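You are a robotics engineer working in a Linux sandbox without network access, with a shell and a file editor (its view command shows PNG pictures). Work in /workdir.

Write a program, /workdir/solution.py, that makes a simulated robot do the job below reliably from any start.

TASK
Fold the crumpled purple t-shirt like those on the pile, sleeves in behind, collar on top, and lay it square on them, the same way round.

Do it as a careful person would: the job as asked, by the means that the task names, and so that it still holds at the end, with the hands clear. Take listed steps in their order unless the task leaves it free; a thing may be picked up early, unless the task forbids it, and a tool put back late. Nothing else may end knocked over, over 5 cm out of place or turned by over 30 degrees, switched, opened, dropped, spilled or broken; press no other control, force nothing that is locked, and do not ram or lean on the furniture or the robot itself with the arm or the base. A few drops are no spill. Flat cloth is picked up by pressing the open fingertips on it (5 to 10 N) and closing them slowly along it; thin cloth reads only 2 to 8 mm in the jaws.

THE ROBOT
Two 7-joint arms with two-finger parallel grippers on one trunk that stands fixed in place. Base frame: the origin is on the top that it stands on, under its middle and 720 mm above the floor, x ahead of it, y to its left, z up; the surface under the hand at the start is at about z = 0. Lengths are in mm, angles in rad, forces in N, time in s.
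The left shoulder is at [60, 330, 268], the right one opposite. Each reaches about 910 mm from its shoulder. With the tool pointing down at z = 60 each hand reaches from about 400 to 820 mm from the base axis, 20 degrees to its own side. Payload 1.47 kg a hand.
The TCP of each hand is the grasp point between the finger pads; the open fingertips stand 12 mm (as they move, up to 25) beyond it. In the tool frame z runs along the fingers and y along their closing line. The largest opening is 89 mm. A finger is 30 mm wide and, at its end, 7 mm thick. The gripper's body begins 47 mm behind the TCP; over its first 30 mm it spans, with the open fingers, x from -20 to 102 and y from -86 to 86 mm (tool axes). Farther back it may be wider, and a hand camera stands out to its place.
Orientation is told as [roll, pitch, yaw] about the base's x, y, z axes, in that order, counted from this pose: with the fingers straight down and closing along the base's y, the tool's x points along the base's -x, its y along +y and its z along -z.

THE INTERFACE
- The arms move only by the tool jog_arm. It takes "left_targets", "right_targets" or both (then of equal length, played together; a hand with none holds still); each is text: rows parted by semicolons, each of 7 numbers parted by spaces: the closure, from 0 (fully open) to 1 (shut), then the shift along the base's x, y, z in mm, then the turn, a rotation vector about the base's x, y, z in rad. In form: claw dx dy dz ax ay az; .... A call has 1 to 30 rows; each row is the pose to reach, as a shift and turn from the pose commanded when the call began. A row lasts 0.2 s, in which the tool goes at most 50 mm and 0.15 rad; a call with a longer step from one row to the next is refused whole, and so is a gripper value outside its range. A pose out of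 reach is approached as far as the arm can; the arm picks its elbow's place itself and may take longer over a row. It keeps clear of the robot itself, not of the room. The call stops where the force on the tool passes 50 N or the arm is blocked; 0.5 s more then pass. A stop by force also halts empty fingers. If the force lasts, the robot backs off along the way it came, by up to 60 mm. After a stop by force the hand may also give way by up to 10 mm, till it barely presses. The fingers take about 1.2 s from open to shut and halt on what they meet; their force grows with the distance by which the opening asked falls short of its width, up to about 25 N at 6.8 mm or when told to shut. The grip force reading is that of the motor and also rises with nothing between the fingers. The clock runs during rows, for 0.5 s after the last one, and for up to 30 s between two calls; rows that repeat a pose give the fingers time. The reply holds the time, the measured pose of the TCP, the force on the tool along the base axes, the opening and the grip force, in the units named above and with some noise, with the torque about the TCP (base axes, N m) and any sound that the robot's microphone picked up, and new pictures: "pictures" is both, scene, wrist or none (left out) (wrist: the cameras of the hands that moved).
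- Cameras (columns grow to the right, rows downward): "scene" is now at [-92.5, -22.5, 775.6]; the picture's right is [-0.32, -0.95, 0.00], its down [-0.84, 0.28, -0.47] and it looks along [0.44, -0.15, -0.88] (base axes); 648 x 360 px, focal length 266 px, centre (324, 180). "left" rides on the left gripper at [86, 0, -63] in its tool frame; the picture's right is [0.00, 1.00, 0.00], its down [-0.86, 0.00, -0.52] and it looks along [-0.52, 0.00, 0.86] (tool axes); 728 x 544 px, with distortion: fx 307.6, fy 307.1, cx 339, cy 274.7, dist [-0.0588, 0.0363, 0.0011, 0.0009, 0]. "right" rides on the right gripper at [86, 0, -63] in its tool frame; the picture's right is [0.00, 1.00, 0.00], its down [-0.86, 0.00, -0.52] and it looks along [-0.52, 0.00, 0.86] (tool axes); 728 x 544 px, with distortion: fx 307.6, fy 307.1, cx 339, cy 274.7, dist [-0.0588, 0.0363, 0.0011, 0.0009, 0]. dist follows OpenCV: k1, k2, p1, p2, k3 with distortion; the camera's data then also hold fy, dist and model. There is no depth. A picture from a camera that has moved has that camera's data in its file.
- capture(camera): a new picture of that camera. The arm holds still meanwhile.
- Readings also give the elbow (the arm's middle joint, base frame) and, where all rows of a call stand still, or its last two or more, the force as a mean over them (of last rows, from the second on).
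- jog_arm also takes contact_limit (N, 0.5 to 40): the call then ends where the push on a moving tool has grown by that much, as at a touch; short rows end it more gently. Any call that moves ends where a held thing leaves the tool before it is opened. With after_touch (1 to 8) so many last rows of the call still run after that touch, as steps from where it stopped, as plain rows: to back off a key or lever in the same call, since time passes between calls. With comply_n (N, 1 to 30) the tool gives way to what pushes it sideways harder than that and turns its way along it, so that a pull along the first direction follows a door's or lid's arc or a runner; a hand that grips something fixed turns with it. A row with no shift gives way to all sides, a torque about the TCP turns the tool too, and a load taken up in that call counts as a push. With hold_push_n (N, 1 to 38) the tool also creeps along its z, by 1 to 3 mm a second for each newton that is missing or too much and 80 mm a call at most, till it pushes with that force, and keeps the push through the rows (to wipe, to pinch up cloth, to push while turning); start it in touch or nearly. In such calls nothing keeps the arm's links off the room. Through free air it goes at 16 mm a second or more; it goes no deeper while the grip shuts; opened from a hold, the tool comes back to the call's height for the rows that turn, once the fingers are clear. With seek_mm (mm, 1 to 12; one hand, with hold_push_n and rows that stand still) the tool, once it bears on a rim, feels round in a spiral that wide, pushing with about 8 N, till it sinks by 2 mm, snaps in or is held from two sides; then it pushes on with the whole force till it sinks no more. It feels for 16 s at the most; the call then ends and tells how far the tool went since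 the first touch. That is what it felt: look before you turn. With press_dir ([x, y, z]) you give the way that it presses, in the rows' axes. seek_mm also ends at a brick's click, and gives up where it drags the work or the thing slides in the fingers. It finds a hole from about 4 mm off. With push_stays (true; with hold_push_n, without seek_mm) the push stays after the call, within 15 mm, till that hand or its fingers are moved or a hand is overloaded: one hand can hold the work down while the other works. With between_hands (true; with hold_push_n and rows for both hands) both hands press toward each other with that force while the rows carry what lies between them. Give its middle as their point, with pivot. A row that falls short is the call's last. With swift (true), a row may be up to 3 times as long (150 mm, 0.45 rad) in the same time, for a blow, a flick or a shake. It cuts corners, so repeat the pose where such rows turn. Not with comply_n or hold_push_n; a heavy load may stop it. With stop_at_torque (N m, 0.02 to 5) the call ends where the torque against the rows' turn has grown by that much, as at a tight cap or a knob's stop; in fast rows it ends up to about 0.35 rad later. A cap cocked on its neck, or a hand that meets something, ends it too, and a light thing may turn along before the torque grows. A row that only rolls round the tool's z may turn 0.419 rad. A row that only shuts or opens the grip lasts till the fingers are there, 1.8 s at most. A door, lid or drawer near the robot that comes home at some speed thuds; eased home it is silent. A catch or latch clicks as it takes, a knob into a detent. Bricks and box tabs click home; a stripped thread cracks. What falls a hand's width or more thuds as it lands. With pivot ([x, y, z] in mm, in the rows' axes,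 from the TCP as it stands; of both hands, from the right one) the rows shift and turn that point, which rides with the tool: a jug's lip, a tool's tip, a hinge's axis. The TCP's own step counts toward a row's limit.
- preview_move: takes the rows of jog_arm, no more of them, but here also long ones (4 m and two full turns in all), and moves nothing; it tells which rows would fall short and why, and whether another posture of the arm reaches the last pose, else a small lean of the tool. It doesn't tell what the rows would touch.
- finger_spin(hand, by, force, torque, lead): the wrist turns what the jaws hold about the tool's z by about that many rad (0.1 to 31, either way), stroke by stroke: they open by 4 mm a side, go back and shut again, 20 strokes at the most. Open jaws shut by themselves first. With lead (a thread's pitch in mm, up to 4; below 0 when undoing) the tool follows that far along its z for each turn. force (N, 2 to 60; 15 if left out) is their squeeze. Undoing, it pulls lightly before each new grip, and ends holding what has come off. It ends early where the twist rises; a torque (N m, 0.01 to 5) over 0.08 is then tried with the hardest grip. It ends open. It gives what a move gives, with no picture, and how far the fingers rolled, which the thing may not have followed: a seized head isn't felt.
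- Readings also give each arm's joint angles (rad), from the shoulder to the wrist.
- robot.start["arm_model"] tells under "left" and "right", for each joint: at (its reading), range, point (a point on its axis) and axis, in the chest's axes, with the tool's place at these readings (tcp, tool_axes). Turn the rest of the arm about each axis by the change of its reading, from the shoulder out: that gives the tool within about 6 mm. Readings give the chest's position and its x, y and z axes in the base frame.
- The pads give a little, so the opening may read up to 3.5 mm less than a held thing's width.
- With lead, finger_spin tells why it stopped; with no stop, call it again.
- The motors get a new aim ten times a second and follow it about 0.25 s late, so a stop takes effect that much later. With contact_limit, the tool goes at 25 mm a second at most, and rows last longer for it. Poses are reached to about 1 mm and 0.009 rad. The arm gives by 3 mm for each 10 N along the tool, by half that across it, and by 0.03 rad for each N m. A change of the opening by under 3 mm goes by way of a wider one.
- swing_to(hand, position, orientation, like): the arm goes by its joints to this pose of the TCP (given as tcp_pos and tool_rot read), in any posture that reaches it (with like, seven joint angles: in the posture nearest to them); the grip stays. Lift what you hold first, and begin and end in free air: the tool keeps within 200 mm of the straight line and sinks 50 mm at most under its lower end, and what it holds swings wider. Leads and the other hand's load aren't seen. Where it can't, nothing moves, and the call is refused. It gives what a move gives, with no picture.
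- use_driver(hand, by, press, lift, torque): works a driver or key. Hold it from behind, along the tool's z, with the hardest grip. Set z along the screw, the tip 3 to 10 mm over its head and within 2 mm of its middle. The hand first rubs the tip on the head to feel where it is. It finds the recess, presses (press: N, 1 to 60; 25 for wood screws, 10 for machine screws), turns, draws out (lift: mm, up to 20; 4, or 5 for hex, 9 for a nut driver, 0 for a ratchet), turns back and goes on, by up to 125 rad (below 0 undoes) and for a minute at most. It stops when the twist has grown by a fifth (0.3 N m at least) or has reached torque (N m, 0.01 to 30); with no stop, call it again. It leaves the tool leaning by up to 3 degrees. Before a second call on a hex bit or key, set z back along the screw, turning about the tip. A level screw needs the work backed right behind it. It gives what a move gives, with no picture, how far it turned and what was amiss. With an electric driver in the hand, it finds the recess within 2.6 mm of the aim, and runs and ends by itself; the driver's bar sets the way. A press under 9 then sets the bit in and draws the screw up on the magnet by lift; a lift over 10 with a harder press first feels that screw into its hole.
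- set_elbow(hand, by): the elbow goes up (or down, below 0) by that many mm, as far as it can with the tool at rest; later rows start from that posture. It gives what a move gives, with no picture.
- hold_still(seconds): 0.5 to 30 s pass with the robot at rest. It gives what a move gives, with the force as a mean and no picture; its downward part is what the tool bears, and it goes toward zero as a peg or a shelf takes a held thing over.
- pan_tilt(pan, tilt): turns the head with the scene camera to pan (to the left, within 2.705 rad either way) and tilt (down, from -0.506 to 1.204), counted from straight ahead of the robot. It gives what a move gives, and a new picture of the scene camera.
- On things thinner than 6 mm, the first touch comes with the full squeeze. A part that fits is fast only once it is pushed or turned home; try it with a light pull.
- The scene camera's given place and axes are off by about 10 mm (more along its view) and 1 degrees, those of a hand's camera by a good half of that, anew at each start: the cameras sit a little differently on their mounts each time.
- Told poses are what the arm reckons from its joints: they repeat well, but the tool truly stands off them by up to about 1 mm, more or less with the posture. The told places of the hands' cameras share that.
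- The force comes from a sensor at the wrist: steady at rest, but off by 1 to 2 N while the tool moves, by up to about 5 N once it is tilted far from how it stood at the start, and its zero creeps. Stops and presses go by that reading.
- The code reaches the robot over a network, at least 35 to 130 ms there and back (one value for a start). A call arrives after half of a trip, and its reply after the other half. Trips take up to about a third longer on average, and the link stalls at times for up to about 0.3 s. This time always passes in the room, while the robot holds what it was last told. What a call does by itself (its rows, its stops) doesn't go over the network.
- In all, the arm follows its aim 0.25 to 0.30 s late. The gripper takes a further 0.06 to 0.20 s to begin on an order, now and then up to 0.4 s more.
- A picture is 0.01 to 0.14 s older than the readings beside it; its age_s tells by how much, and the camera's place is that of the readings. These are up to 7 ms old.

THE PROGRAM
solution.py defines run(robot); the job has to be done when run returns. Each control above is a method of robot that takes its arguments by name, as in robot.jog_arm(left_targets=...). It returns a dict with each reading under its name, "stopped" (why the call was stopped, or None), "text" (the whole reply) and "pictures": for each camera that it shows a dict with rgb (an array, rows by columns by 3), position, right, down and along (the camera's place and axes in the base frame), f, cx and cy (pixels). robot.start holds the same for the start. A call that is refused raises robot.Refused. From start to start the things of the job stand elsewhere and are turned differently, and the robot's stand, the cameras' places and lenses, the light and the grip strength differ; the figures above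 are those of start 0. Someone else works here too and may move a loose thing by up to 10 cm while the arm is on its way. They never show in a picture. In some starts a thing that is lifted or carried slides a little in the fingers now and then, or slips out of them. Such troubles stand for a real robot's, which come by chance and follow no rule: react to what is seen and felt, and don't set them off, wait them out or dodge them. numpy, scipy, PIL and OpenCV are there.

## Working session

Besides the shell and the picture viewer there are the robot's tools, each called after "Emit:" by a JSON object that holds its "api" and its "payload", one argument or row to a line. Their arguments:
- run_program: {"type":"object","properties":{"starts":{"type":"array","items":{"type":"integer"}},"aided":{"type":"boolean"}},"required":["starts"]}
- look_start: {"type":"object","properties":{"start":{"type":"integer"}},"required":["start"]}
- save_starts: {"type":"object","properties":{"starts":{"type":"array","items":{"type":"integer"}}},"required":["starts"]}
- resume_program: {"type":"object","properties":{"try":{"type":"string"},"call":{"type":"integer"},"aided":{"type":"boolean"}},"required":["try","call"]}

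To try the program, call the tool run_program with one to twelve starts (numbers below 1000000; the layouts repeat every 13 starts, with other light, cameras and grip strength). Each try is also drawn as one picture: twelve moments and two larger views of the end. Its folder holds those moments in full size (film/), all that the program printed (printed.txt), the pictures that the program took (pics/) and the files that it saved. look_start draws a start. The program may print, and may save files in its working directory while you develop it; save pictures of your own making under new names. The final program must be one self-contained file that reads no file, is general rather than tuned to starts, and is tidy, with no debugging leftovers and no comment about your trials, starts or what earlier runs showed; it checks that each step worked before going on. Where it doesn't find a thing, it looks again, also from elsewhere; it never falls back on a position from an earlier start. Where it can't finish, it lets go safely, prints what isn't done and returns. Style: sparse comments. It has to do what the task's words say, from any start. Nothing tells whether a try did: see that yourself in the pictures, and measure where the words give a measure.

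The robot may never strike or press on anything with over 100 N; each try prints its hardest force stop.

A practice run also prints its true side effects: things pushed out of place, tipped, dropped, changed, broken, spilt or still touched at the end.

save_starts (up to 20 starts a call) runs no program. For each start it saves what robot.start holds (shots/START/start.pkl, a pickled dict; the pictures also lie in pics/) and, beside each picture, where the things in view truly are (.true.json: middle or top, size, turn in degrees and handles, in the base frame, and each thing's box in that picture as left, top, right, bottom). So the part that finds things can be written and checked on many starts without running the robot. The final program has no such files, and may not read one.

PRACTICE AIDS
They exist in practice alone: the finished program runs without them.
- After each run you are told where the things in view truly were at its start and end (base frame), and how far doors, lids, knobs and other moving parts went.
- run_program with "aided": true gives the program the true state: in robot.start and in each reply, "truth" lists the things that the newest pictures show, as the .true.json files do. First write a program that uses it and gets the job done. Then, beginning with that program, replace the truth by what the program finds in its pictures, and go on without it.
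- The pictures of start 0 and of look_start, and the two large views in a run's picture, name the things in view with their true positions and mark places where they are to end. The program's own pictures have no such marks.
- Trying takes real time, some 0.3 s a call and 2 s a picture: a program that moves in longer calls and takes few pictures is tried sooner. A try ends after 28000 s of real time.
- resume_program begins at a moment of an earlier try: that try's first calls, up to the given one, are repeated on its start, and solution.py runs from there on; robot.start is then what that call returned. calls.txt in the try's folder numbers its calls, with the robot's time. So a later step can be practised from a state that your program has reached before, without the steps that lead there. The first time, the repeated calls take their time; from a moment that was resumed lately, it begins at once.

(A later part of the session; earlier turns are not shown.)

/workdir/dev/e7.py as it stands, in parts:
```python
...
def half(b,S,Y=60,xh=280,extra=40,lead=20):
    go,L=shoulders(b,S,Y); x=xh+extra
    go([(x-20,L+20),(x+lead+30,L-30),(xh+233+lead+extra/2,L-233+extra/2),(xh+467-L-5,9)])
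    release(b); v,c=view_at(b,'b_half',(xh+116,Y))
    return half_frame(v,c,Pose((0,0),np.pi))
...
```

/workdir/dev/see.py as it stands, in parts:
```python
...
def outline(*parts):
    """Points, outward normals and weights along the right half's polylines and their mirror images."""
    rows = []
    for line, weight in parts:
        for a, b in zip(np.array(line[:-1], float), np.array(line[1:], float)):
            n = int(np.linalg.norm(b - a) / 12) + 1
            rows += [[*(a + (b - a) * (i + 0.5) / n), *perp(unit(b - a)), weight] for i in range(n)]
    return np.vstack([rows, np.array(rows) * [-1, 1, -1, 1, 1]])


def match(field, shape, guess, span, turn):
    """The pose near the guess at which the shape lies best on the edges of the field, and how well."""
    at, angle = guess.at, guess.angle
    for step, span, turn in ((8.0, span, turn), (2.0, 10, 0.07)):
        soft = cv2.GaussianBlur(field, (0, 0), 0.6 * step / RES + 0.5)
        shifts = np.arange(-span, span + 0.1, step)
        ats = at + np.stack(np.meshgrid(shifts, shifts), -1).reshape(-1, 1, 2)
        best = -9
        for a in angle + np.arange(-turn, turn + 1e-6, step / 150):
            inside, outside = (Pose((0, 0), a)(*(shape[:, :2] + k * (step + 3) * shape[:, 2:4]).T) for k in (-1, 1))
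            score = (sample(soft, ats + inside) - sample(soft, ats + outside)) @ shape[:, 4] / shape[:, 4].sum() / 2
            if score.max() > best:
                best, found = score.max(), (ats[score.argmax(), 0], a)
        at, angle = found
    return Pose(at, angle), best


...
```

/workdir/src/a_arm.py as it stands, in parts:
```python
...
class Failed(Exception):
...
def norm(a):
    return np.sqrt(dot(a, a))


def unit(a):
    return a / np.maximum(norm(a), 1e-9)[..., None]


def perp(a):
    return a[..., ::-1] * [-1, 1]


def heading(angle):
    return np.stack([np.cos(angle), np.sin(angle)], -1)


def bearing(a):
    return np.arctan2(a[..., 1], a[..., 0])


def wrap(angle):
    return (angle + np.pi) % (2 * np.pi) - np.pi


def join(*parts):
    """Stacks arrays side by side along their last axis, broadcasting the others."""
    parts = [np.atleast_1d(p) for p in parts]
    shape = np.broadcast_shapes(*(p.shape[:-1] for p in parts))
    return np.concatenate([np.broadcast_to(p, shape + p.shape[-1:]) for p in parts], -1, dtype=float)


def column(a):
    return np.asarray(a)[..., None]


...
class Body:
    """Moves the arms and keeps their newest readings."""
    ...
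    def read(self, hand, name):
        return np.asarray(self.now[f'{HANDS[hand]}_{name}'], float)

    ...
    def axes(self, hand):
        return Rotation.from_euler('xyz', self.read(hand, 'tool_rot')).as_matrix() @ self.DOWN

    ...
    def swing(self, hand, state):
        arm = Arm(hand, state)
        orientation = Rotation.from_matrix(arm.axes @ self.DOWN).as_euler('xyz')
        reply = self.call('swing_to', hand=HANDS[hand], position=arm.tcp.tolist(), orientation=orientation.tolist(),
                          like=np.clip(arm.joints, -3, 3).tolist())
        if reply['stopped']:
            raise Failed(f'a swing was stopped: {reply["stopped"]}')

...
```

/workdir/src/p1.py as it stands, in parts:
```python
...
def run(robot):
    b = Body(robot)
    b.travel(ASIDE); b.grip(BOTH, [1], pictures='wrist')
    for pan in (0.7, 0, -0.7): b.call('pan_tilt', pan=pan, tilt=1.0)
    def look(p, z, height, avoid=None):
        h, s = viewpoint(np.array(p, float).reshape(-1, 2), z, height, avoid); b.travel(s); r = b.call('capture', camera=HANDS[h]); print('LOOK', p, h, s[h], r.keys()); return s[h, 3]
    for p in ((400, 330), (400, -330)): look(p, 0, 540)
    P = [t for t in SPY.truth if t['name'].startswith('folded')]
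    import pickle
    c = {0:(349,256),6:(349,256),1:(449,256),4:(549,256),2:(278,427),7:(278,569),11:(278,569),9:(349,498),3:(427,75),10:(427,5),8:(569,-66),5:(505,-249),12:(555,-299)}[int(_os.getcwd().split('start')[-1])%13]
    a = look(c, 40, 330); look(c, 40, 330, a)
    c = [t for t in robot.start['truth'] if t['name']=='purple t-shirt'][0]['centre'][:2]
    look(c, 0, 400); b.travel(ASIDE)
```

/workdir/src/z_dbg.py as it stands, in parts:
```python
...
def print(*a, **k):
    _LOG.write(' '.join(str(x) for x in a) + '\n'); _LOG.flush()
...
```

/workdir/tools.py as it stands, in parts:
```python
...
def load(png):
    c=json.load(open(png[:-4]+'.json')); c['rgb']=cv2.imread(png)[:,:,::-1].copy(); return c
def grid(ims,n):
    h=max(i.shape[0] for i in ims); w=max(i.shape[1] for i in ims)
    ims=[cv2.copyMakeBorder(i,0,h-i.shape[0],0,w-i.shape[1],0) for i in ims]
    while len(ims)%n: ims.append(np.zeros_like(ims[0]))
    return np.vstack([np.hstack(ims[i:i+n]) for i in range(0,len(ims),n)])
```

View /workdir/v/a.png

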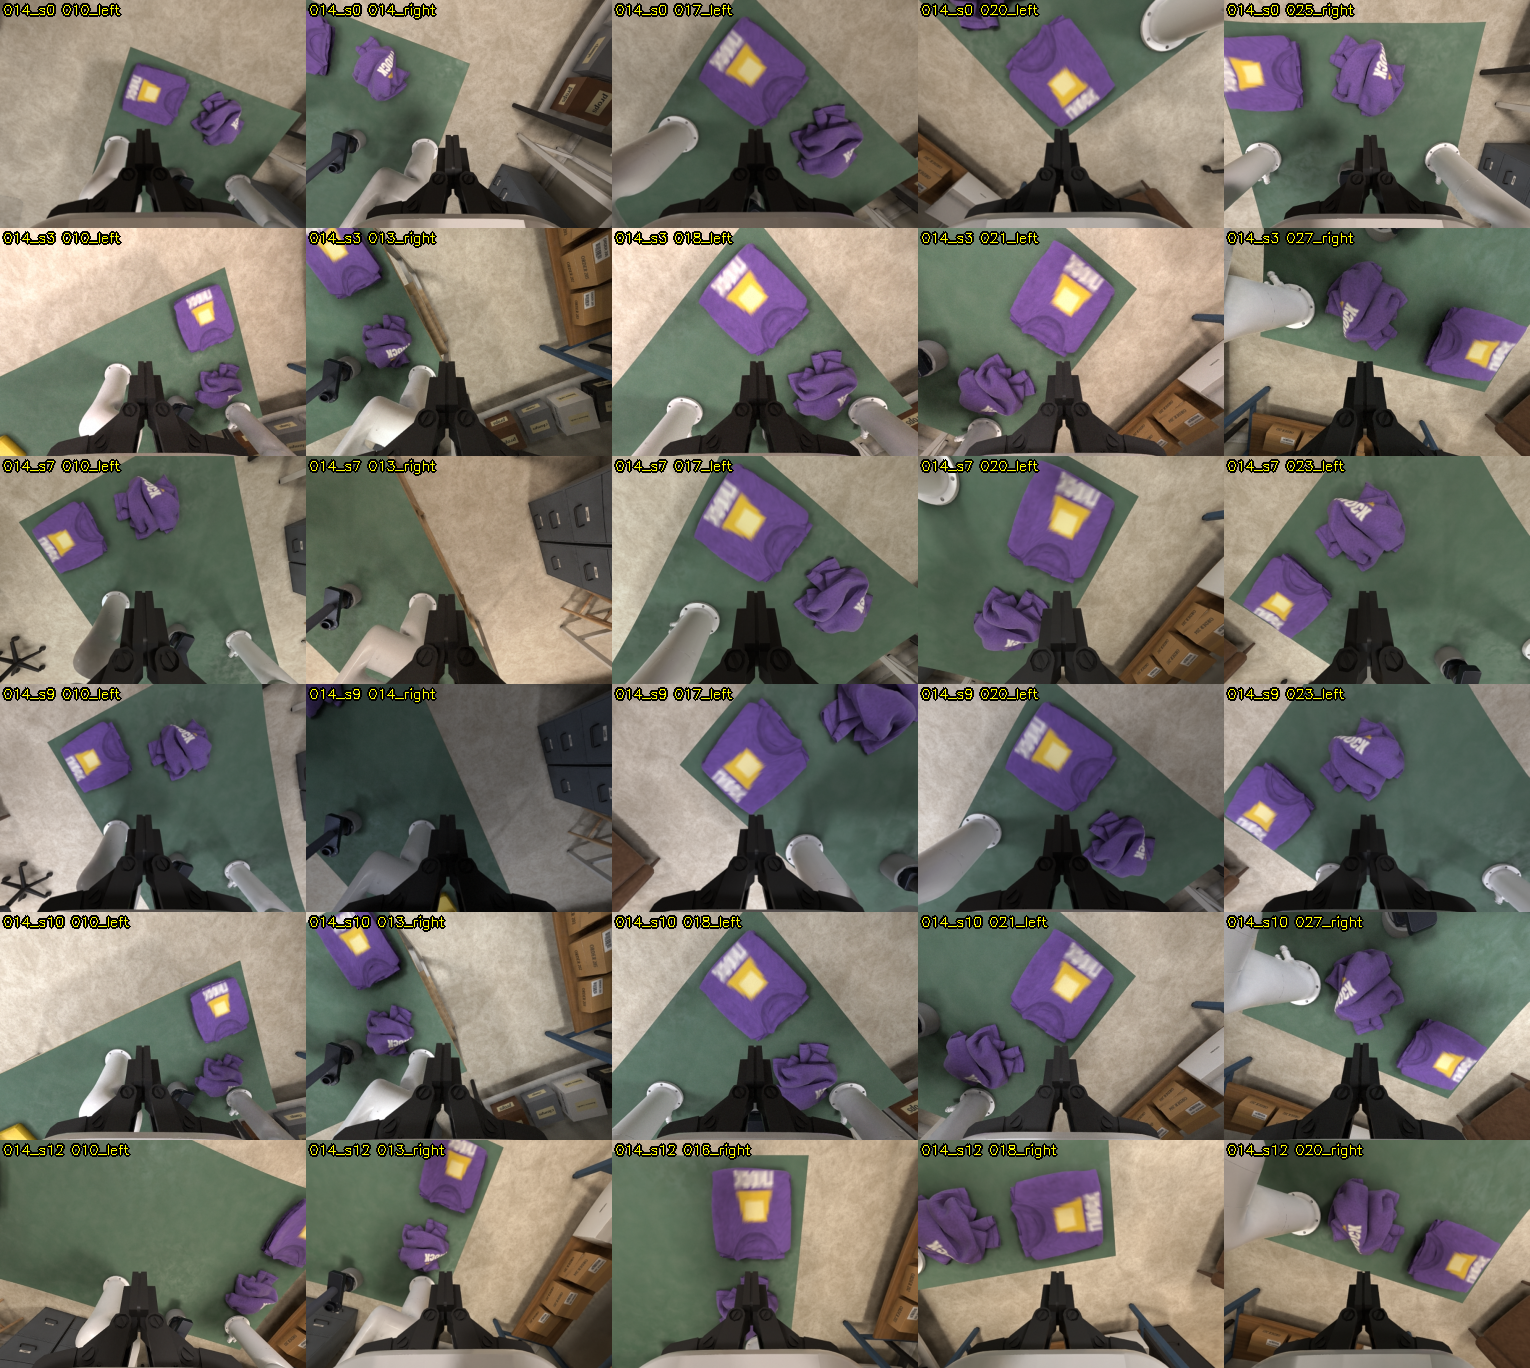

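```bash
cd /workdir && cat > src/b_see.py <<'E'


RES, X0, Y0, NX, NY = 2.0, -200.0, -800.0, 600, 850
OTHER, PURPLE, GREEN, YELLOW, PALE, DARK = range(1, 7)
GRID = (np.dstack(np.meshgrid(np.arange(NX), np.arange(NY), indexing='ij')) * RES + [X0, Y0]).astype(np.float32)

# The shirt's pattern: s runs across it, l toward the collar, from the middle of the neck points.
SHOULDER = [(0, -17), (30, -13), (56, 0), (148, -39)]
SLEEVE = [(148, -39), (267, -117), (212, -209)]
HALF_WIDTH, LENGTH, KEYCAP = 174, 467, -143
PILE_HALF, PILE_TOP = np.array([106.0, 119]), 41


class Pose:
    """A shirt's place on the table, or an array of places."""

    def __init__(self, at, angle):
        self.at, self.angle = np.asarray(at, float), angle
        self.l = heading(angle)
        self.s = -perp(self.l)

    def __call__(self, s, l):
        return self.at + column(s) * self.s + column(l) * self.l

    def local(self, points):
        return (points - self.at) @ np.stack([self.s, self.l], 1)

    def shifted(self, s, l):
        return Pose(self(s, l), self.angle)


def project(pic, points):
    d = points - np.asarray(pic['position'], np.float32)
    x, y, z = (d @ np.asarray(pic[k], np.float32) for k in ('right', 'down', 'along'))
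    x, y = x / np.maximum(z, 1), y / np.maximum(z, 1)
    k1, k2, p1, p2, _ = pic.get('dist', [0] * 5)
    r2 = np.minimum(x * x + y * y, 9)
    q = 1 + k1 * r2 + k2 * r2 * r2
    u = pic['f'] * (x * q + 2 * p1 * x * y + p2 * (r2 + 2 * x * x)) + pic['cx']
    v = pic.get('fy', pic['f']) * (y * q + p1 * (r2 + 2 * y * y) + 2 * p2 * x * y) + pic['cy']
    return np.where(column(z > 1), np.stack([u, v], -1), -1e4).astype(np.float32)


def colours(pic):
    rgb = cv2.GaussianBlur(pic['rgb'], (0, 0), 0.8).astype(np.float32) + 6
    a, b = np.log(rgb[..., 0] / rgb[..., 1]), np.log(rgb[..., 2] / rgb[..., 1])
    out = np.full(a.shape, OTHER, np.uint8)
    out[rgb.max(2) < 75] = DARK
    out[rgb.min(2) > 130] = PALE
    out[(b < -0.2) & (a > -0.03) & (a < -0.4 * b) & (rgb[..., 0] > 140)] = YELLOW
    out[(a < -0.04) & (b < -0.02) & (a + b < -0.15)] = GREEN
    out[(a > 0.06) & (b > 0.18)] = PURPLE
    return out


def mount_error(pic, tcp, axes):
    """How far a hand's camera sits from its given place, in its own axes, judged by the shut fingertips."""
    light = cv2.GaussianBlur(np.log(pic['rgb'].max(2).astype(np.float32) + 10), (0, 0), 1.0)
    edge = [(y, 25, 0, 1) for y in np.linspace(-5, 5, 9)] + [(7 * k, z, k, 0) for k in (-1, 1) for z in range(12, 24, 2)]
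    edge, camera = np.array(edge, float), np.array([pic[k] for k in ('right', 'down', 'along')])
    shifts = np.array(list(itertools.product(*[np.arange(-14, 14.1, 0.5)] * 2, [0])))
    score = 0
    for k in (-1, 1):
        points = tcp + join(15, edge[:, :2] + 0.9 * k * edge[:, 2:]) @ axes.T
        uv = project(pic, points - (shifts @ camera)[:, None])
        score = score + k * cv2.remap(light, uv, None, cv2.INTER_LINEAR)
    return shifts[np.minimum(score, 0.4).mean(1).argmax()]


def morph(mask, operation, mm):
    size = 2 * int(mm / RES) + 1
    kernel = cv2.getStructuringElement(cv2.MORPH_ELLIPSE, (size, size))
    return cv2.morphologyEx(mask.astype(np.uint8), operation, kernel) > 0


def depth_in(mask):
    """Distance to the mask's edge, negative outside."""
    inside, outside = (cv2.distanceTransform(m.astype(np.uint8), cv2.DIST_L2, 5) for m in (mask, ~mask))
    return RES * (inside - outside)


def pieces(mask, least):
    """Connected parts of at least that area, the largest first."""
    _, labels, stats, _ = cv2.connectedComponentsWithStats(mask.astype(np.uint8))
    return [labels == i for i in np.argsort(-stats[:, 4]) if i and stats[i, 4] * RES ** 2 > least]


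def sample(field, points):
    i = np.clip(np.rint((points[..., 0] - X0) / RES).astype(int), 0, NX - 1)
    j = np.clip(np.rint((points[..., 1] - Y0) / RES).astype(int), 0, NY - 1)
    return field[i, j]


def hull_mask(points):
    mask = np.zeros((NX, NY), np.uint8)
    corners = np.rint((points - [X0, Y0]) / RES).astype(np.int32)[:, ::-1]
    return cv2.fillConvexPoly(mask, cv2.convexHull(np.ascontiguousarray(corners)), 1) > 0


def box(pose, half):
    return pose(half[0] * np.array([1, 1, -1, -1]), half[1] * np.array([1, -1, -1, 1]))


class View:
    """A picture's colours as seen from above, laid out on the level z."""

    def __init__(self, pic, z):
        self.z, self.eye = z, np.asarray(pic['position'])
        uv = project(pic, np.dstack([GRID, np.full((NX, NY), z, np.float32)]))
        self.kind = cv2.remap(colours(pic), uv, None, cv2.INTER_NEAREST)
        self.blind = (self.kind == 0) | morph(self.kind == DARK, cv2.MORPH_OPEN, 6)
        purple = morph(self.kind == PURPLE, cv2.MORPH_OPEN, 2)
        printed = morph((self.kind == YELLOW) | (self.kind == PALE), cv2.MORPH_CLOSE, 8) & ~self.blind
        self.cloth = morph(purple | (printed & morph(purple, cv2.MORPH_CLOSE, 50)), cv2.MORPH_CLOSE, 6)
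        self.cloth |= pieces(~self.cloth, 0)[0] ^ ~self.cloth & (self.kind != GREEN) & False

    def hide(self, pile):
        """Blanks what the pile covers."""
        foot = box(pile, PILE_HALF + 14)
        top = self.eye[:2] + (foot - self.eye[:2]) * (self.eye[2] - self.z) / (self.eye[2] - PILE_TOP)
        covered = hull_mask(np.vstack([foot, top]))
        self.cloth, self.blind = self.cloth & ~covered, self.blind | covered
        return self

    def field(self):
        return np.where(self.cloth, 1, np.where(self.blind, 0, -1)).astype(np.float32)

    def keycaps(self):
        yellow = morph(morph(self.cloth & (self.kind == YELLOW), cv2.MORPH_OPEN, 2), cv2.MORPH_CLOSE, 30)
        return [GRID[p].mean(0) for p in pieces(yellow, 1500)]


def outline(*parts):
    """Points, outward normals and weights along the right half's polylines and their mirror images."""
    rows = []
    for line, weight in parts:
        for a, b in zip(np.array(line[:-1], float), np.array(line[1:], float)):
            n = int(norm(b - a) / 12) + 1
            rows += [[*(a + (b - a) * (i + 0.5) / n), *perp(unit(b - a)), weight] for i in range(n)]
    return np.vstack([rows, np.array(rows) * [-1, 1, -1, 1, 1]])


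def match(field, shape, guess, span, turn):
    """The pose near the guess at which the shape lies best on the edges of the field, and how well."""
    pose = guess
    for step, span, turn in ((8.0, span, turn), (2.0, 10, 0.07)):
        soft = cv2.GaussianBlur(field, (0, 0), 0.6 * step / RES + 0.5)
        shifts = np.arange(-span, span + 0.1, step)
        places = pose.at + np.stack(np.meshgrid(shifts, shifts), -1).reshape(-1, 1, 2)
        best = -9
        for angle in pose.angle + np.arange(-turn, turn + 1e-6, step / 150):
            inside, outside = (Pose((0, 0), angle)(*(shape[:, :2] + k * (step + 2) * shape[:, 2:4]).T) for k in (-1, 1))
            score = (sample(soft, places + inside) - sample(soft, places + outside)) @ shape[:, 4] / shape[:, 4].sum() / 2
            if score.max() > best:
                best, found = score.max(), Pose(places[score.argmax(), 0], angle)
        pose = found
    return pose, best


def edge_line(points, across):
    """Slope and height of the line that bounds the points (s, l) from above, in bands about the given s."""
    tops = np.array([points[np.abs(points[:, 0] - s) < 4, 1].max(initial=-1e4) for s in across])
    good = (np.abs(tops - np.median(tops)) < 25) & (tops > -1e4)
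    if good.sum() < 0.6 * len(across):
        raise Failed('an edge of the cloth is not straight')
    return np.polyfit(across[good], tops[good], 1)


def find_pile(view):
    """The pile's pose and the quality of the fit: a rectangle about a keycap, its lettering away from the collar."""
    w, l = PILE_HALF - [2, 4]
    shape = outline(([(0, l), (w - 25, l - 8)], 1), ([(w, l - 35), (w, 25 - l)], 1), ([(w - 25, -l), (0, -l)], 1))
    best = (None, 0)
    for key in view.keycaps():
        distance = norm(GRID - key)
        letters = view.cloth & (view.kind != PURPLE) & (distance > 58) & (distance < 100)
        if letters.sum() > 50:
            guess = Pose(key, bearing(key - GRID[letters].mean(0))).shifted(0, 20)
            best = max(best, match(view.field(), shape, guess, 24, 0.3), key=lambda fit: fit[1])
    return best
E
sed -i '/pieces(~self.cloth, 0)/d' src/b_see.py
cat > tcal.py <<'E'
import glob,re,time
from tools import load
exec(open('src/a_arm.py').read()); exec(open('src/b_see.py').read())
np.set_printoptions(precision=1,suppress=True,linewidth=150)
T={0:(349,256,-179),6:(349,256,-179),1:(449,256,-179),4:(549,256,-179),2:(278,427,-134),7:(278,569,-134),11:(278,569,-134),9:(349,498,-134),3:(427,75,136),10:(427,5,136),8:(569,-66,136),5:(505,-249,91),12:(555,-299,91)}
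def tool(p):
    C=np.array([p[k] for k in('right','down','along')]).T; c=np.array([[0,1,0],[-.856,0,-.518],[-.518,0,.856]]).T
    R=C@c.T; return np.array(p['position'])-R@[86,0,-63],R
if __name__=='__main__':
  E=[]
  for k in (0,1,2,3,4,5,7,8,9,10,11,12):
    fs=[f for f in sorted(glob.glob(f'runs/014_start{k}/pics/*.png')) if 'scene' not in f][2:]
    ms={'left':[],'right':[]}
    for f in fs:
        p=load(f); ms[f[:-4].split('_')[-1]].append(mount_error(p,*tool(p))[:2])
    print(k,{h:np.array(m).tolist() for h,m in ms.items()})
    t=Pose(T[k][:2],np.radians(T[k][2]+90))
    for f in fs[4:6]:
        p=load(f); m=np.median(ms[f[:-4].split('_')[-1]],0); out=[]
        for c in (0,1):
            q=dict(p,position=np.array(p['position'])+c*(m[0]*np.array(p['right'])+m[1]*np.array(p['down'])))
            v=View(q,35); P,sc=find_pile(v)
            e=t.local(P.at); kk=t.local(min(v.keycaps(),key=lambda a:norm(a-t.at))); out+=[*e,*kk]
        E.append(out); print('    ',np.array(out),round(np.degrees(wrap(P.angle-t.angle)),1),round(sc,2))
  print(np.mean(E,0),np.std(E,0))
E
python tcal.py
```

```text
0 {'left': [[-1.0, 3.0], [-1.0, 3.0], [-1.0, 3.0], [-0.5, 3.0]], 'right': [[-3.5, -2.0], [-3.5, -2.0], [2.0, -13.0]]}
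     [ -4.4  -1.5  -7.7 -33.4  -1.2  -0.1  -4.8 -32. ] -3.3 0.59
     [ -0.5   4.5  -4.  -27.4  -3.3   3.   -6.7 -28.9] -3.6 0.6
1 {'left': [[-2.0, -4.5], [-2.0, -4.5], [-2.0, -4.5], [-2.0, -4.5]], 'right': [[2.0, -1.0], [3.5, -1.0], [2.0, -1.0]]}
     [  3.6   2.1  -1.9 -29.8  -0.6   0.4  -6.  -31.5] -4.6 0.64
     [ -2.    5.2  -7.6 -26.6  -1.    0.5  -6.4 -31.3] -3.7 0.65
2 {'left': [[-0.5, -8.0], [0.0, -8.0], [0.0, -8.0], [0.0, -8.0], [0.0, -8.0]], 'right': [[4.0, -2.5], [4.0, -2.5]]}
     [ -0.2  -0.9  -8.2 -32.   -4.6  -6.8 -12.6 -37.9] -1.0 0.66
     [  1.6   1.7  -6.6 -29.4   5.9   8.1  -2.1 -23. ] -1.9 0.65
3 {'left': [[-2.0, -0.5], [-2.0, -0.5], [-2.0, -0.5], [-2.5, -0.5]], 'right': [[1.0, -1.0], [1.0, -1.0], [1.0, -1.0]]}
     [ -2.9  -0.6  -8.1 -31.8  -1.9  -2.1  -7.1 -33.3] -2.5 0.66
     [ -1.8  -1.3  -6.8 -32.4   0.8  -0.4  -4.5 -31.7] -3.7 0.65
4 {'left': [[-0.5, -2.5], [-0.5, -2.5], [-0.5, -2.5], [-0.5, -2.5]], 'right': [[-3.5, -5.5], [-3.5, -5.5], [-3.5, -5.5]]}
     [  0.1   3.1  -5.5 -28.8  -2.2   2.6  -7.6 -29.3] -4.4 0.61
     [ -2.2   3.1  -7.5 -28.8  -2.1   0.7  -7.4 -31.2] -4.1 0.62
5 {'left': [[-0.5, 1.0], [0.5, 1.0]], 'right': [[4.5, -0.5], [5.0, -0.5], [5.0, 0.0], [5.0, -0.5], [4.5, -0.5]]}
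     [  3.8 -10.   -3.9 -41.8  -1.4 -12.3  -9.  -42.2] -0.5 0.6
     [  9.1  -1.2   1.5 -31.1   8.7  -4.3   1.  -36.1] -1.5 0.6
7 {'left': [[-1.0, -2.0], [-1.0, -2.0], [-1.0, -2.5], [-1.0, -2.0], [-1.0, -2.0]], 'right': [[1.5, -5.0], [1.5, -4.5]]}
     [ -6.2 -11.9 -14.4 -40.2  -7.3 -13.7 -15.4 -42. ] -0.4 0.56
     [ 12.2 -13.2   1.3 -41.4  12.3 -13.    2.9 -42.7] -0.9 0.54
8 {'left': [[-5.5, -5.5], [-6.0, -5.5]], 'right': [[3.0, -5.0], [2.5, -5.0], [3.0, -5.0], [2.5, -5.0], [2.5, -5.0]]}
     [  1.1   2.8  -5.7 -29.8  -5.7   0.3 -11.  -30.9] -3.5 0.72
     [ -1.8   1.3  -7.1 -29.9  -1.5  -3.9  -6.7 -35.1] -2.5 0.71
9 {'left': [[-1.0, 1.5], [-1.0, 1.5], [-1.0, 1.5], [-1.0, 1.5], [-1.0, 1.5]], 'right': [[1.0, 1.5], [1.0, 1.5]]}
     [ -2.4   3.2  -7.8 -28.   -2.3   1.5  -7.6 -29.7] -4.4 0.67
     [ -3.6   0.3  -8.7 -30.9  -1.7   0.3  -6.9 -30.9] -3.3 0.68
10 {'left': [[-1.0, -1.0], [-6.0, -13.0], [-0.5, -1.0], [6.0, -12.0]], 'right': [[4.5, 1.0], [4.5, 1.0], [4.5, 1.0]]}
     [ -1.7   5.6  -5.7 -27.   -5.9   0.8  -9.7 -31.9] -4.2 0.5
     [ -7.3   3.9  -9.9 -27.4  -3.4  -0.8  -5.9 -32. ] -4.4 0.52
11 {'left': [[-3.0, -4.0], [-3.0, -4.0], [-3.0, -4.0], [-3.0, -4.0], [-3.0, -4.0]], 'right': [[-2.5, -5.0], [-2.5, -4.5]]}
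     [  0.    4.2  -5.4 -27.   -1.4  -0.1  -6.8 -31.3] -3.9 0.66
     [ -3.6   3.   -8.9 -28.2   0.8   0.8  -4.6 -30.4] -3.1 0.64
12 {'left': [[1.0, 1.0], [2.5, 1.0]], 'right': [[3.0, 1.0], [2.0, 1.0], [-3.0, -9.5], [2.0, 1.0], [-3.5, -9.5]]}
     [ 13.8   1.    0.6 -30.7   3.8   4.2  -1.5 -29.6] -6.2 0.48
     [  9.9   6.5  -4.1 -25.3  -1.6   6.8  -5.4 -27.2] -6.8 0.48
[  0.6   0.5  -5.9 -30.8  -0.7  -1.1  -6.3 -32.6] [5.5 5.1 3.6 4.4 4.4 5.4 3.9 4.6]
```

```bash
cd /workdir && python - <<'E'
s=open('tcal.py').read()
s=s.replace("""def tool(p):
    C=np.array([p[k] for k in('right','down','along')]).T; c=np.array([[0,1,0],[-.856,0,-.518],[-.518,0,.856]]).T
    R=C@c.T; return np.array(p['position'])-R@[86,0,-63],R""","""import pickle
def tool(p,k,h):
    s=pickle.load(open(f'shots/{k}/start.pkl','rb')); R=Rotation.from_euler('xyz',s[h+'_tool_rot']).as_matrix()@Body.DOWN; q=s['pictures'][h]
    c=R.T@np.array([q[k] for k in('right','down','along')]).T; o=R.T@(np.array(q['position'])-s[h+'_tcp_pos'])
    C=np.array([p[k] for k in('right','down','along')]).T
    R=C@c.T; return np.array(p['position'])-R@o,R""").replace("*tool(p))","*tool(p,k,f[:-4].split('_')[-1]))")
s=s.replace("E=[]","E=[]; ims=[]").replace("        E.append(out)","""        from tools import top,grid
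        if f==fs[4]:
            a=np.linspace(-150,150,375); G=t(*np.meshgrid(a,-a)); im=cv2.remap(p['rgb'],project(q,join(G,35)),None,1)[:,:,::-1].copy()
            for pose,half,col in((t,(107.5,122),(0,255,255)),(P,PILE_HALF,(255,255,255))): cv2.polylines(im,[((t.local(box(pose,half))*[1,-1]+150)*1.25).astype(np.int32)],1,col)
            ims.append(im)
        E.append(out)""")+"  cv2.imwrite('v/a.png',grid(ims,4))\n"
open('tcal.py','w').write(s)
E
python tcal.py
```

```text
0 {'left': [[-1.5, 3.0], [-1.5, 3.0], [-1.5, 3.5], [-1.5, 3.5]], 'right': [[-3.0, -1.0], [-3.0, -1.5], [2.5, -12.5]]}
     [ -4.4  -1.5  -7.7 -33.4  -1.   -0.5  -4.3 -32.4] -3.3 0.6
     [ -0.5   4.5  -4.  -27.4  -3.6   3.6  -7.1 -28.4] -4.0 0.6
1 {'left': [[-2.0, -5.0], [-2.0, -4.5], [-2.0, -4.5], [-2.0, -4.5]], 'right': [[2.0, 0.5], [3.5, 0.5], [2.5, 0.5]]}
     [  3.6   2.1  -1.9 -29.8  -0.6   0.4  -6.  -31.5] -4.6 0.64
     [ -2.    5.2  -7.6 -26.6  -1.    0.5  -6.4 -31.3] -3.7 0.65
2 {'left': [[0.0, -8.5], [0.0, -8.5], [0.0, -8.5], [-0.5, -9.0], [0.0, -8.5]], 'right': [[3.5, -2.0], [3.5, -1.5]]}
     [ -0.2  -0.9  -8.2 -32.   -5.   -6.9 -13.  -38.1] -0.9 0.68
     [  1.6   1.7  -6.6 -29.4   6.3   8.8  -1.8 -22.3] -0.3 0.66
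3 {'left': [[-2.5, -0.5], [-2.5, -0.5], [-2.5, -0.5], [-2.5, 0.0]], 'right': [[2.0, -0.5], [1.5, -1.0], [2.0, -0.5]]}
     [ -2.9  -0.6  -8.1 -31.8  -1.6  -2.7  -6.8 -33.9] -1.8 0.65
     [ -1.8  -1.3  -6.8 -32.4   1.2  -0.2  -4.1 -31.4] -2.2 0.63
4 {'left': [[-1.5, -2.5], [-1.5, -2.5], [-1.5, -2.5], [-1.5, -2.5]], 'right': [[-2.5, -5.0], [-2.5, -5.0], [-2.5, -5.0]]}
     [  0.1   3.1  -5.5 -28.8  -2.2   1.7  -7.8 -30.2] -4.2 0.62
     [ -2.2   3.1  -7.5 -28.8  -1.5   0.6  -6.6 -31.2] -4.4 0.61
5 {'left': [[-1.0, 1.0], [-0.5, 1.0]], 'right': [[5.5, 0.5], [5.5, 0.5], [5.5, 1.0], [5.0, 0.0], [5.5, 0.5]]}
     [  3.8 -10.   -3.9 -41.8  -1.4  -9.4  -9.2 -41.2] -1.1 0.6
     [  9.1  -1.2   1.5 -31.1   7.6  -4.7  -0.2 -36.5] -0.1 0.59
7 {'left': [[-0.5, -2.0], [0.0, -2.0], [-0.5, -2.0], [0.0, -2.0], [0.0, -2.0]], 'right': [[0.5, -4.0], [1.0, -4.0]]}
     [ -6.2 -11.9 -14.4 -40.2  -7.9 -12.9 -16.1 -41.2] -0.7 0.56
     [ 12.2 -13.2   1.3 -41.4  12.8 -15.3   2.  -43.6] -2.7 0.53
8 {'left': [[-5.5, -5.0], [-5.5, -5.0]], 'right': [[3.0, -5.0], [3.0, -5.0], [3.0, -5.0], [3.0, -5.0], [3.0, -5.0]]}
     [  1.1   2.8  -5.7 -29.8  -4.3   1.9 -11.2 -30.7] -1.6 0.73
     [ -1.8   1.3  -7.1 -29.9  -0.2  -2.6  -7.  -35.2] -1.5 0.74
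9 {'left': [[-2.0, 1.0], [-2.0, 1.5], [-2.0, 1.0], [-2.0, 1.0], [-2.0, 1.0]], 'right': [[1.0, 3.0], [1.0, 3.0]]}
     [ -2.4   3.2  -7.8 -28.   -3.6   1.5  -8.8 -29.7] -3.4 0.69
     [ -3.6   0.3  -8.7 -30.9  -1.4  -0.7  -6.7 -31.9] -3.6 0.68
10 {'left': [[-0.5, -0.5], [6.5, -12.0], [0.0, -0.5], [6.5, -12.0]], 'right': [[3.5, 1.5], [3.5, 1.5], [3.5, 1.5]]}
     [ -1.7   5.6  -5.7 -27.   -8.5   3.7 -12.4 -28.9] -1.0 0.51
     [ -7.3   3.9  -9.9 -27.4  -8.2  -1.4  -9.4 -34.1] -1.6 0.49
11 {'left': [[-2.5, -4.0], [-2.5, -4.0], [-2.5, -4.0], [-2.5, -4.0], [-2.5, -4.0]], 'right': [[-3.5, -4.0], [-3.5, -4.0]]}
     [  0.    4.2  -5.4 -27.   -1.8  -0.1  -7.2 -31.3] -4.5 0.65
     [ -3.6   3.   -8.9 -28.2   0.5   0.6  -5.  -30.6] -3.2 0.65
12 {'left': [[1.5, 1.5], [3.0, 1.0]], 'right': [[-3.5, -10.0], [1.0, 1.0], [-3.5, -9.5], [1.5, 1.0], [-4.0, -9.5]]}
     [ 13.8   1.    0.6 -30.7   6.8  -3.6   3.9 -39.4] -7.1 0.39
     [  9.9   6.5  -4.1 -25.3  19.1   8.3   5.7 -23.5] 2.4 0.43
[  0.6   0.5  -5.9 -30.8   0.   -1.2  -6.1 -32.9] [5.5 5.1 3.6 4.4 6.3 5.5 5.1 5.1]
```

View /workdir/v/a.png

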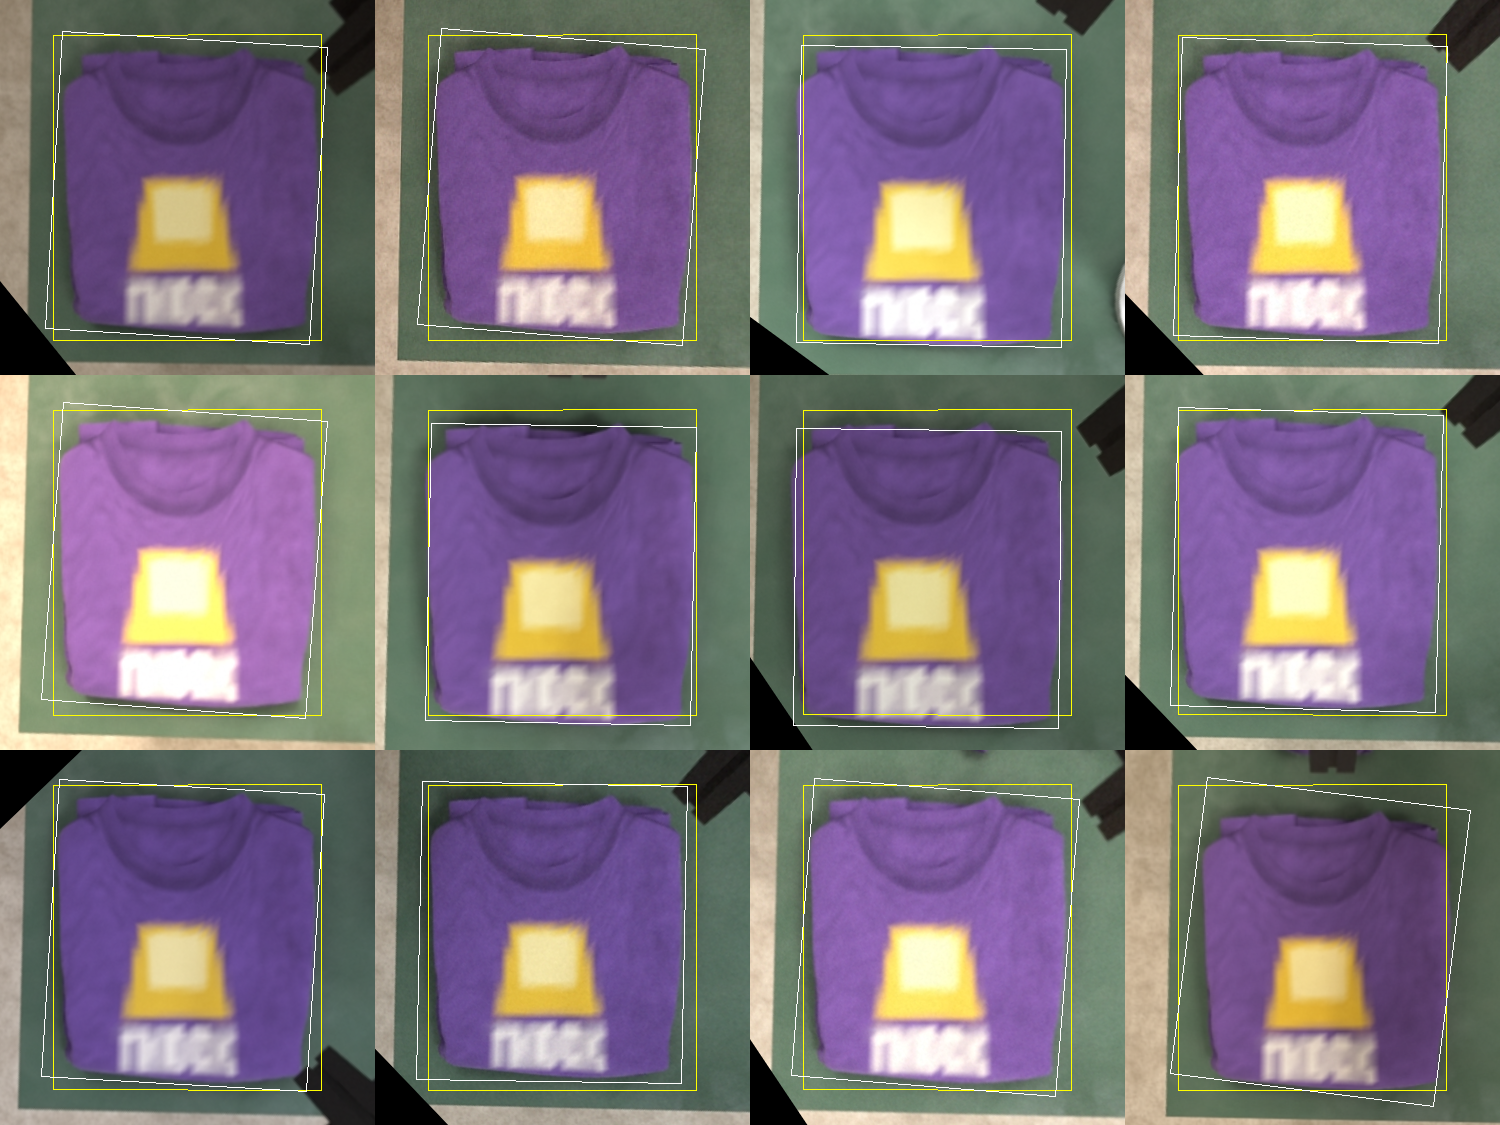

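```bash
cd /workdir && python - <<'E'
import re
s=open('src/b_see.py').read()
a=s.index('def mount_error'); b=s.index('def morph')
s=s[:a]+'''def tilted(pic, error):
    """The picture with its camera's axes turned by error (rad, about right and down)."""
    turn = Rotation.from_rotvec(error[0] * np.asarray(pic['right']) + error[1] * np.asarray(pic['down']))
    return dict(pic, **{k: turn.apply(np.array(pic[k])) for k in ('right', 'down', 'along')})


'''+s[b:]
a=s.index('def find_pile')
s=s[:a]+'''def offset(a, b, weight=1.0):
    """The shift that lays view b's cloth on view a's, and the share that still differs."""
    m = 20
    weight = weight * ~(b.blind | morph(a.blind, cv2.MORPH_DILATE, m * RES))
    agree = cv2.matchTemplate(a.field(), (b.field() * weight).astype(np.float32)[m:-m, m:-m], cv2.TM_CCORR)
    shifts = RES * (np.dstack(np.indices(agree.shape)) - m)
    best = np.unravel_index((agree - np.ptp(agree) * norm(shifts) / 1000).argmax(), agree.shape)
    return shifts[best], (1 - agree[best] / max(weight.sum(), 1)) / 2


def mount_error(first, second):
    """A hand camera's tilt on its mount, from two pictures taken at one spot with the hand turned half round."""
    error = np.zeros(2)
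    height, right = first['position'][2], unit(np.asarray(first['right'])[:2])
    for _ in range(3):
        shift = offset(*(View(tilted(pic, error), 15) for pic in (first, second)))[0]
        error += 0.8 * np.array([shift @ perp(right), shift @ right]) * -1 / (2 * height)
    return error if norm(error) < 0.06 else np.zeros(2)


def find_pile(view):
    """The pile's pose and the quality of the fit: a rectangle about a keycap, its lettering away from the collar."""
    shape = outline(([(0, 108), (75, 105)], 1), ([(102, 80), (96, -85)], 1), ([(70, -110), (0, -113)], 1))
    best = (None, 0)
    for key in view.keycaps():
        distance = norm(GRID - key)
        letters = view.cloth & (view.kind != PURPLE) & (distance > 58) & (distance < 100)
        if letters.sum() > 50:
            guess = Pose(key, bearing(key - GRID[letters].mean(0))).shifted(0, 28)
            best = max(best, match(view.field(), shape, guess, 24, 0.3), key=lambda fit: fit[1])
    return best


def find_shoulders(view):
    """The pose of a shirt whose shoulders lie open, and the quality of the fit."""
    points = GRID[view.cloth]
    guess = Pose((points.min(0) + points.max(0)) / 2, 0)
    return match(view.field(), outline((SHOULDER, 2), (SLEEVE[:2], 1)), guess, np.ptp(points, axis=0).max() / 2, np.pi)


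def hull_of(points):
    return cv2.convexHull(points)[:, 0]


def pinch_point(points, corner):
    return points[norm(points - corner) < 34].mean(0).astype(float)


def longest_chord(points):
    hull = hull_of(points)
    lengths = norm(hull[:, None] - hull)
    return [pinch_point(points, hull[i]) for i in np.unravel_index(lengths.argmax(), lengths.shape)]


def loose_ends(points):
    """Places to pinch on the outline, the thinnest and most outlying first."""
    middle = points.mean(0)
    rank = sorted(hull_of(points), key=lambda p: (norm(points - p) < 45).sum() * RES ** 2 / 25 - norm(p - middle))
    ends = []
    for p in rank:
        if all(norm(p - q) > 70 for q in ends):
            ends.append(p)
    return [pinch_point(points, p) for p in ends]
'''
s=s.replace('''    pose = guess
    for step, span, turn in ((8.0, span, turn), (2.0, 10, 0.07)):
        soft = cv2.GaussianBlur(field, (0, 0), 0.6 * step / RES + 0.5)
        shifts = np.arange(-span, span + 0.1, step)
        places = pose.at + np.stack(np.meshgrid(shifts, shifts), -1).reshape(-1, 1, 2)
''','''    pose, near_edge = guess, np.abs(depth_in(field > 0)) < 40
    for step, span, turn in ((8.0, span, turn), (2.0, 10, 0.07)):
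        soft = cv2.GaussianBlur(field, (0, 0), 0.6 * step / RES + 0.5)
        shifts = np.arange(-span, span + 0.1, step)
        places = pose.at + np.stack(np.meshgrid(shifts, shifts), -1).reshape(-1, 1, 2)
        if span > 60:
            places = places[sample(near_edge, places[:, 0])]
''')
open('src/b_see.py','w').write(s)
E
cat > tcal.py <<'E'
import glob,re,time
from tools import load,grid
exec(open('src/a_arm.py').read()); exec(open('src/b_see.py').read())
np.set_printoptions(precision=1,suppress=True,linewidth=150)
T={0:(349,256,-179),6:(349,256,-179),1:(449,256,-179),4:(549,256,-179),2:(278,427,-134),7:(278,569,-134),11:(278,569,-134),9:(349,498,-134),3:(427,75,136),10:(427,5,136),8:(569,-66,136),5:(505,-249,91),12:(555,-299,91)}
def draw(v,c,R=330,res=2):
    im=np.zeros((NX,NY,3),np.uint8); im[:]=np.array([[0,0,0],[90,90,90],[160,40,120],[40,110,40],[0,220,240],[230,230,230],[30,30,30]],np.uint8)[v.kind]
    cs,_=cv2.findContours(v.cloth.astype(np.uint8),cv2.RETR_LIST,1); cv2.drawContours(im,cs,-1,(0,128,255)); return im
def px(p): return tuple(np.rint((np.array(p)-[X0,Y0])/RES).astype(int)[::-1].tolist())
def crop(im,c,R):
    j,i=px(c); R=int(R/RES); im=cv2.copyMakeBorder(im,R,R,R,R,0); return im[i:i+2*R,j:j+2*R][::-1,::-1].copy()
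if __name__=='__main__':
  ims=[]
  for k in (0,1,2,3,4,5,7,8,9,10,11,12):
    fs=[f for f in sorted(glob.glob(f'runs/014_start{k}/pics/*.png')) if 'scene' not in f][2:]
    t=Pose(T[k][:2],np.radians(T[k][2]+90))
    a,b=load(fs[4]),load(fs[5]); d=np.degrees(wrap(bearing(np.array(a['right']))-bearing(np.array(b['right']))))
    e=mount_error(a,b) if abs(d)>150 else np.zeros(2); out=[]
    for p in (a,b):
        for ee in (0*e,e):
            P,sc=find_pile(View(tilted(p,ee),35)); out+=[t.local(P.at)]
    print(k,round(d),np.degrees(e),*out,round(np.degrees(wrap(P.angle-t.angle)),1),round(sc,2),[round(find_pile(View(load(f),35))[1],2) for f in fs[:4]])
    v=View(load(fs[6]),8).hide(t); c=pieces(v.cloth,6000)[0]; im=draw(v,0); E=loose_ends(GRID[c])
    for i,p in enumerate(E[:3]): cv2.circle(im,px(p),4-i,(255,255,0),-1)
    ims.append(cv2.resize(crop(im,GRID[c].mean(0),200),None,fx=1.5,fy=1.5))
  cv2.imwrite('v/a.png',grid(ims,4))
  ims=[]
  for f in sorted(glob.glob('runs/013_*/v_left.png'))+sorted(glob.glob('runs/011_*/a_diag_left.png'))[:4]+sorted(glob.glob('runs/011_*/b_half_left.png'))[:4]+sorted(glob.glob('runs/013_*/t0*.png'))[:5]:
    v=View(load(f),4).hide(Pose((555,-299),np.pi)); t=time.time(); F,sc=find_shoulders(v); im=draw(v,0)
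    for p in F(*outline((SHOULDER,2),(SLEEVE[:2],1))[:,:2].T): cv2.circle(im,px(p),1,(255,255,0),-1)
    im=crop(im,GRID[v.cloth].mean(0),330); cv2.putText(im,f'{sc:.2f} {time.time()-t:.1f}',(3,14),0,.5,(0,255,255)); ims.append(im)
  cv2.imwrite('v/b.png',grid(ims,5))
E
python tcal.py; grep -h "mean" runs/013_start12/printed.txt runs/013_start12/log.txt | head -2
```

```text
0 170 [-0.5  0.2] [-0.9 -1.5] [0.9 1.8] [3.1 4.4] [1.9 0. ] -0.0 0.8 [np.float64(0.64), 0, np.float64(0.6), 0]
1 -80 [0. 0.] [5.2 2. ] [5.2 2. ] [-0.3  7.2] [-0.3  7.2] -1.1 0.7 [np.float64(0.38), 0, np.float64(0.59), 0]
2 180 [-0.2 -0. ] [-6.  10.1] [-6.3  9.8] [-7.  12.7] [-8.  11.5] 0.8 0.42 [np.float64(0.43), 0, np.float64(0.46), 0]
3 -80 [0. 0.] [-0.5 -1.2] [-0.5 -1.2] [ 0.5 -1.8] [ 0.5 -1.8] -0.5 0.75 [np.float64(0.34), 0, np.float64(0.56), 0]
4 -80 [0. 0.] [1.8 5. ] [1.8 5. ] [-0.7  5. ] [-0.7  5. ] -0.9 0.71 [0, 0, np.float64(0.57), 0]
5 -80 [0. 0.] [-2.3  0.1] [-2.3  0.1] [ 3.  10.9] [ 3.  10.9] -1.4 0.42 [0, 0, np.float64(0.21), np.float64(0.47)]
7 -80 [0. 0.] [-14.8   1.9] [-14.8   1.9] [0.7 0.7] [0.7 0.7] -1.3 0.44 [np.float64(0.44), 0, np.float64(0.4), 0]
8 -80 [0. 0.] [ 2.  -1.9] [ 2.  -1.9] [-0.8 -3.5] [-0.8 -3.5] -0.6 0.52 [0, 0, np.float64(0.41), 0]
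9 -80 [0. 0.] [0.1 2.7] [0.1 2.7] [-1.3 -0.3] [-1.3 -0.3] -1.5 0.69 [np.float64(0.69), 0, np.float64(0.65), 0]
10 -80 [0. 0.] [0.7 5.1] [0.7 5.1] [-2.   3.3] [-2.   3.3] -0.9 0.81 [0, 0, np.float64(0.57), np.float64(0.47)]
11 -80 [0. 0.] [2.5 3.7] [2.5 3.7] [-1.1  5.3] [-1.1  5.3] 0.2 0.71 [np.float64(0.65), 0, np.float64(0.61), 0]
12 -80 [0. 0.] [ 9.2 -0.9] [ 9.2 -0.9] [3.6 6.6] [3.6 6.6] -1.3 0.79 [0, 0, 0, np.float64(0.64)]
```

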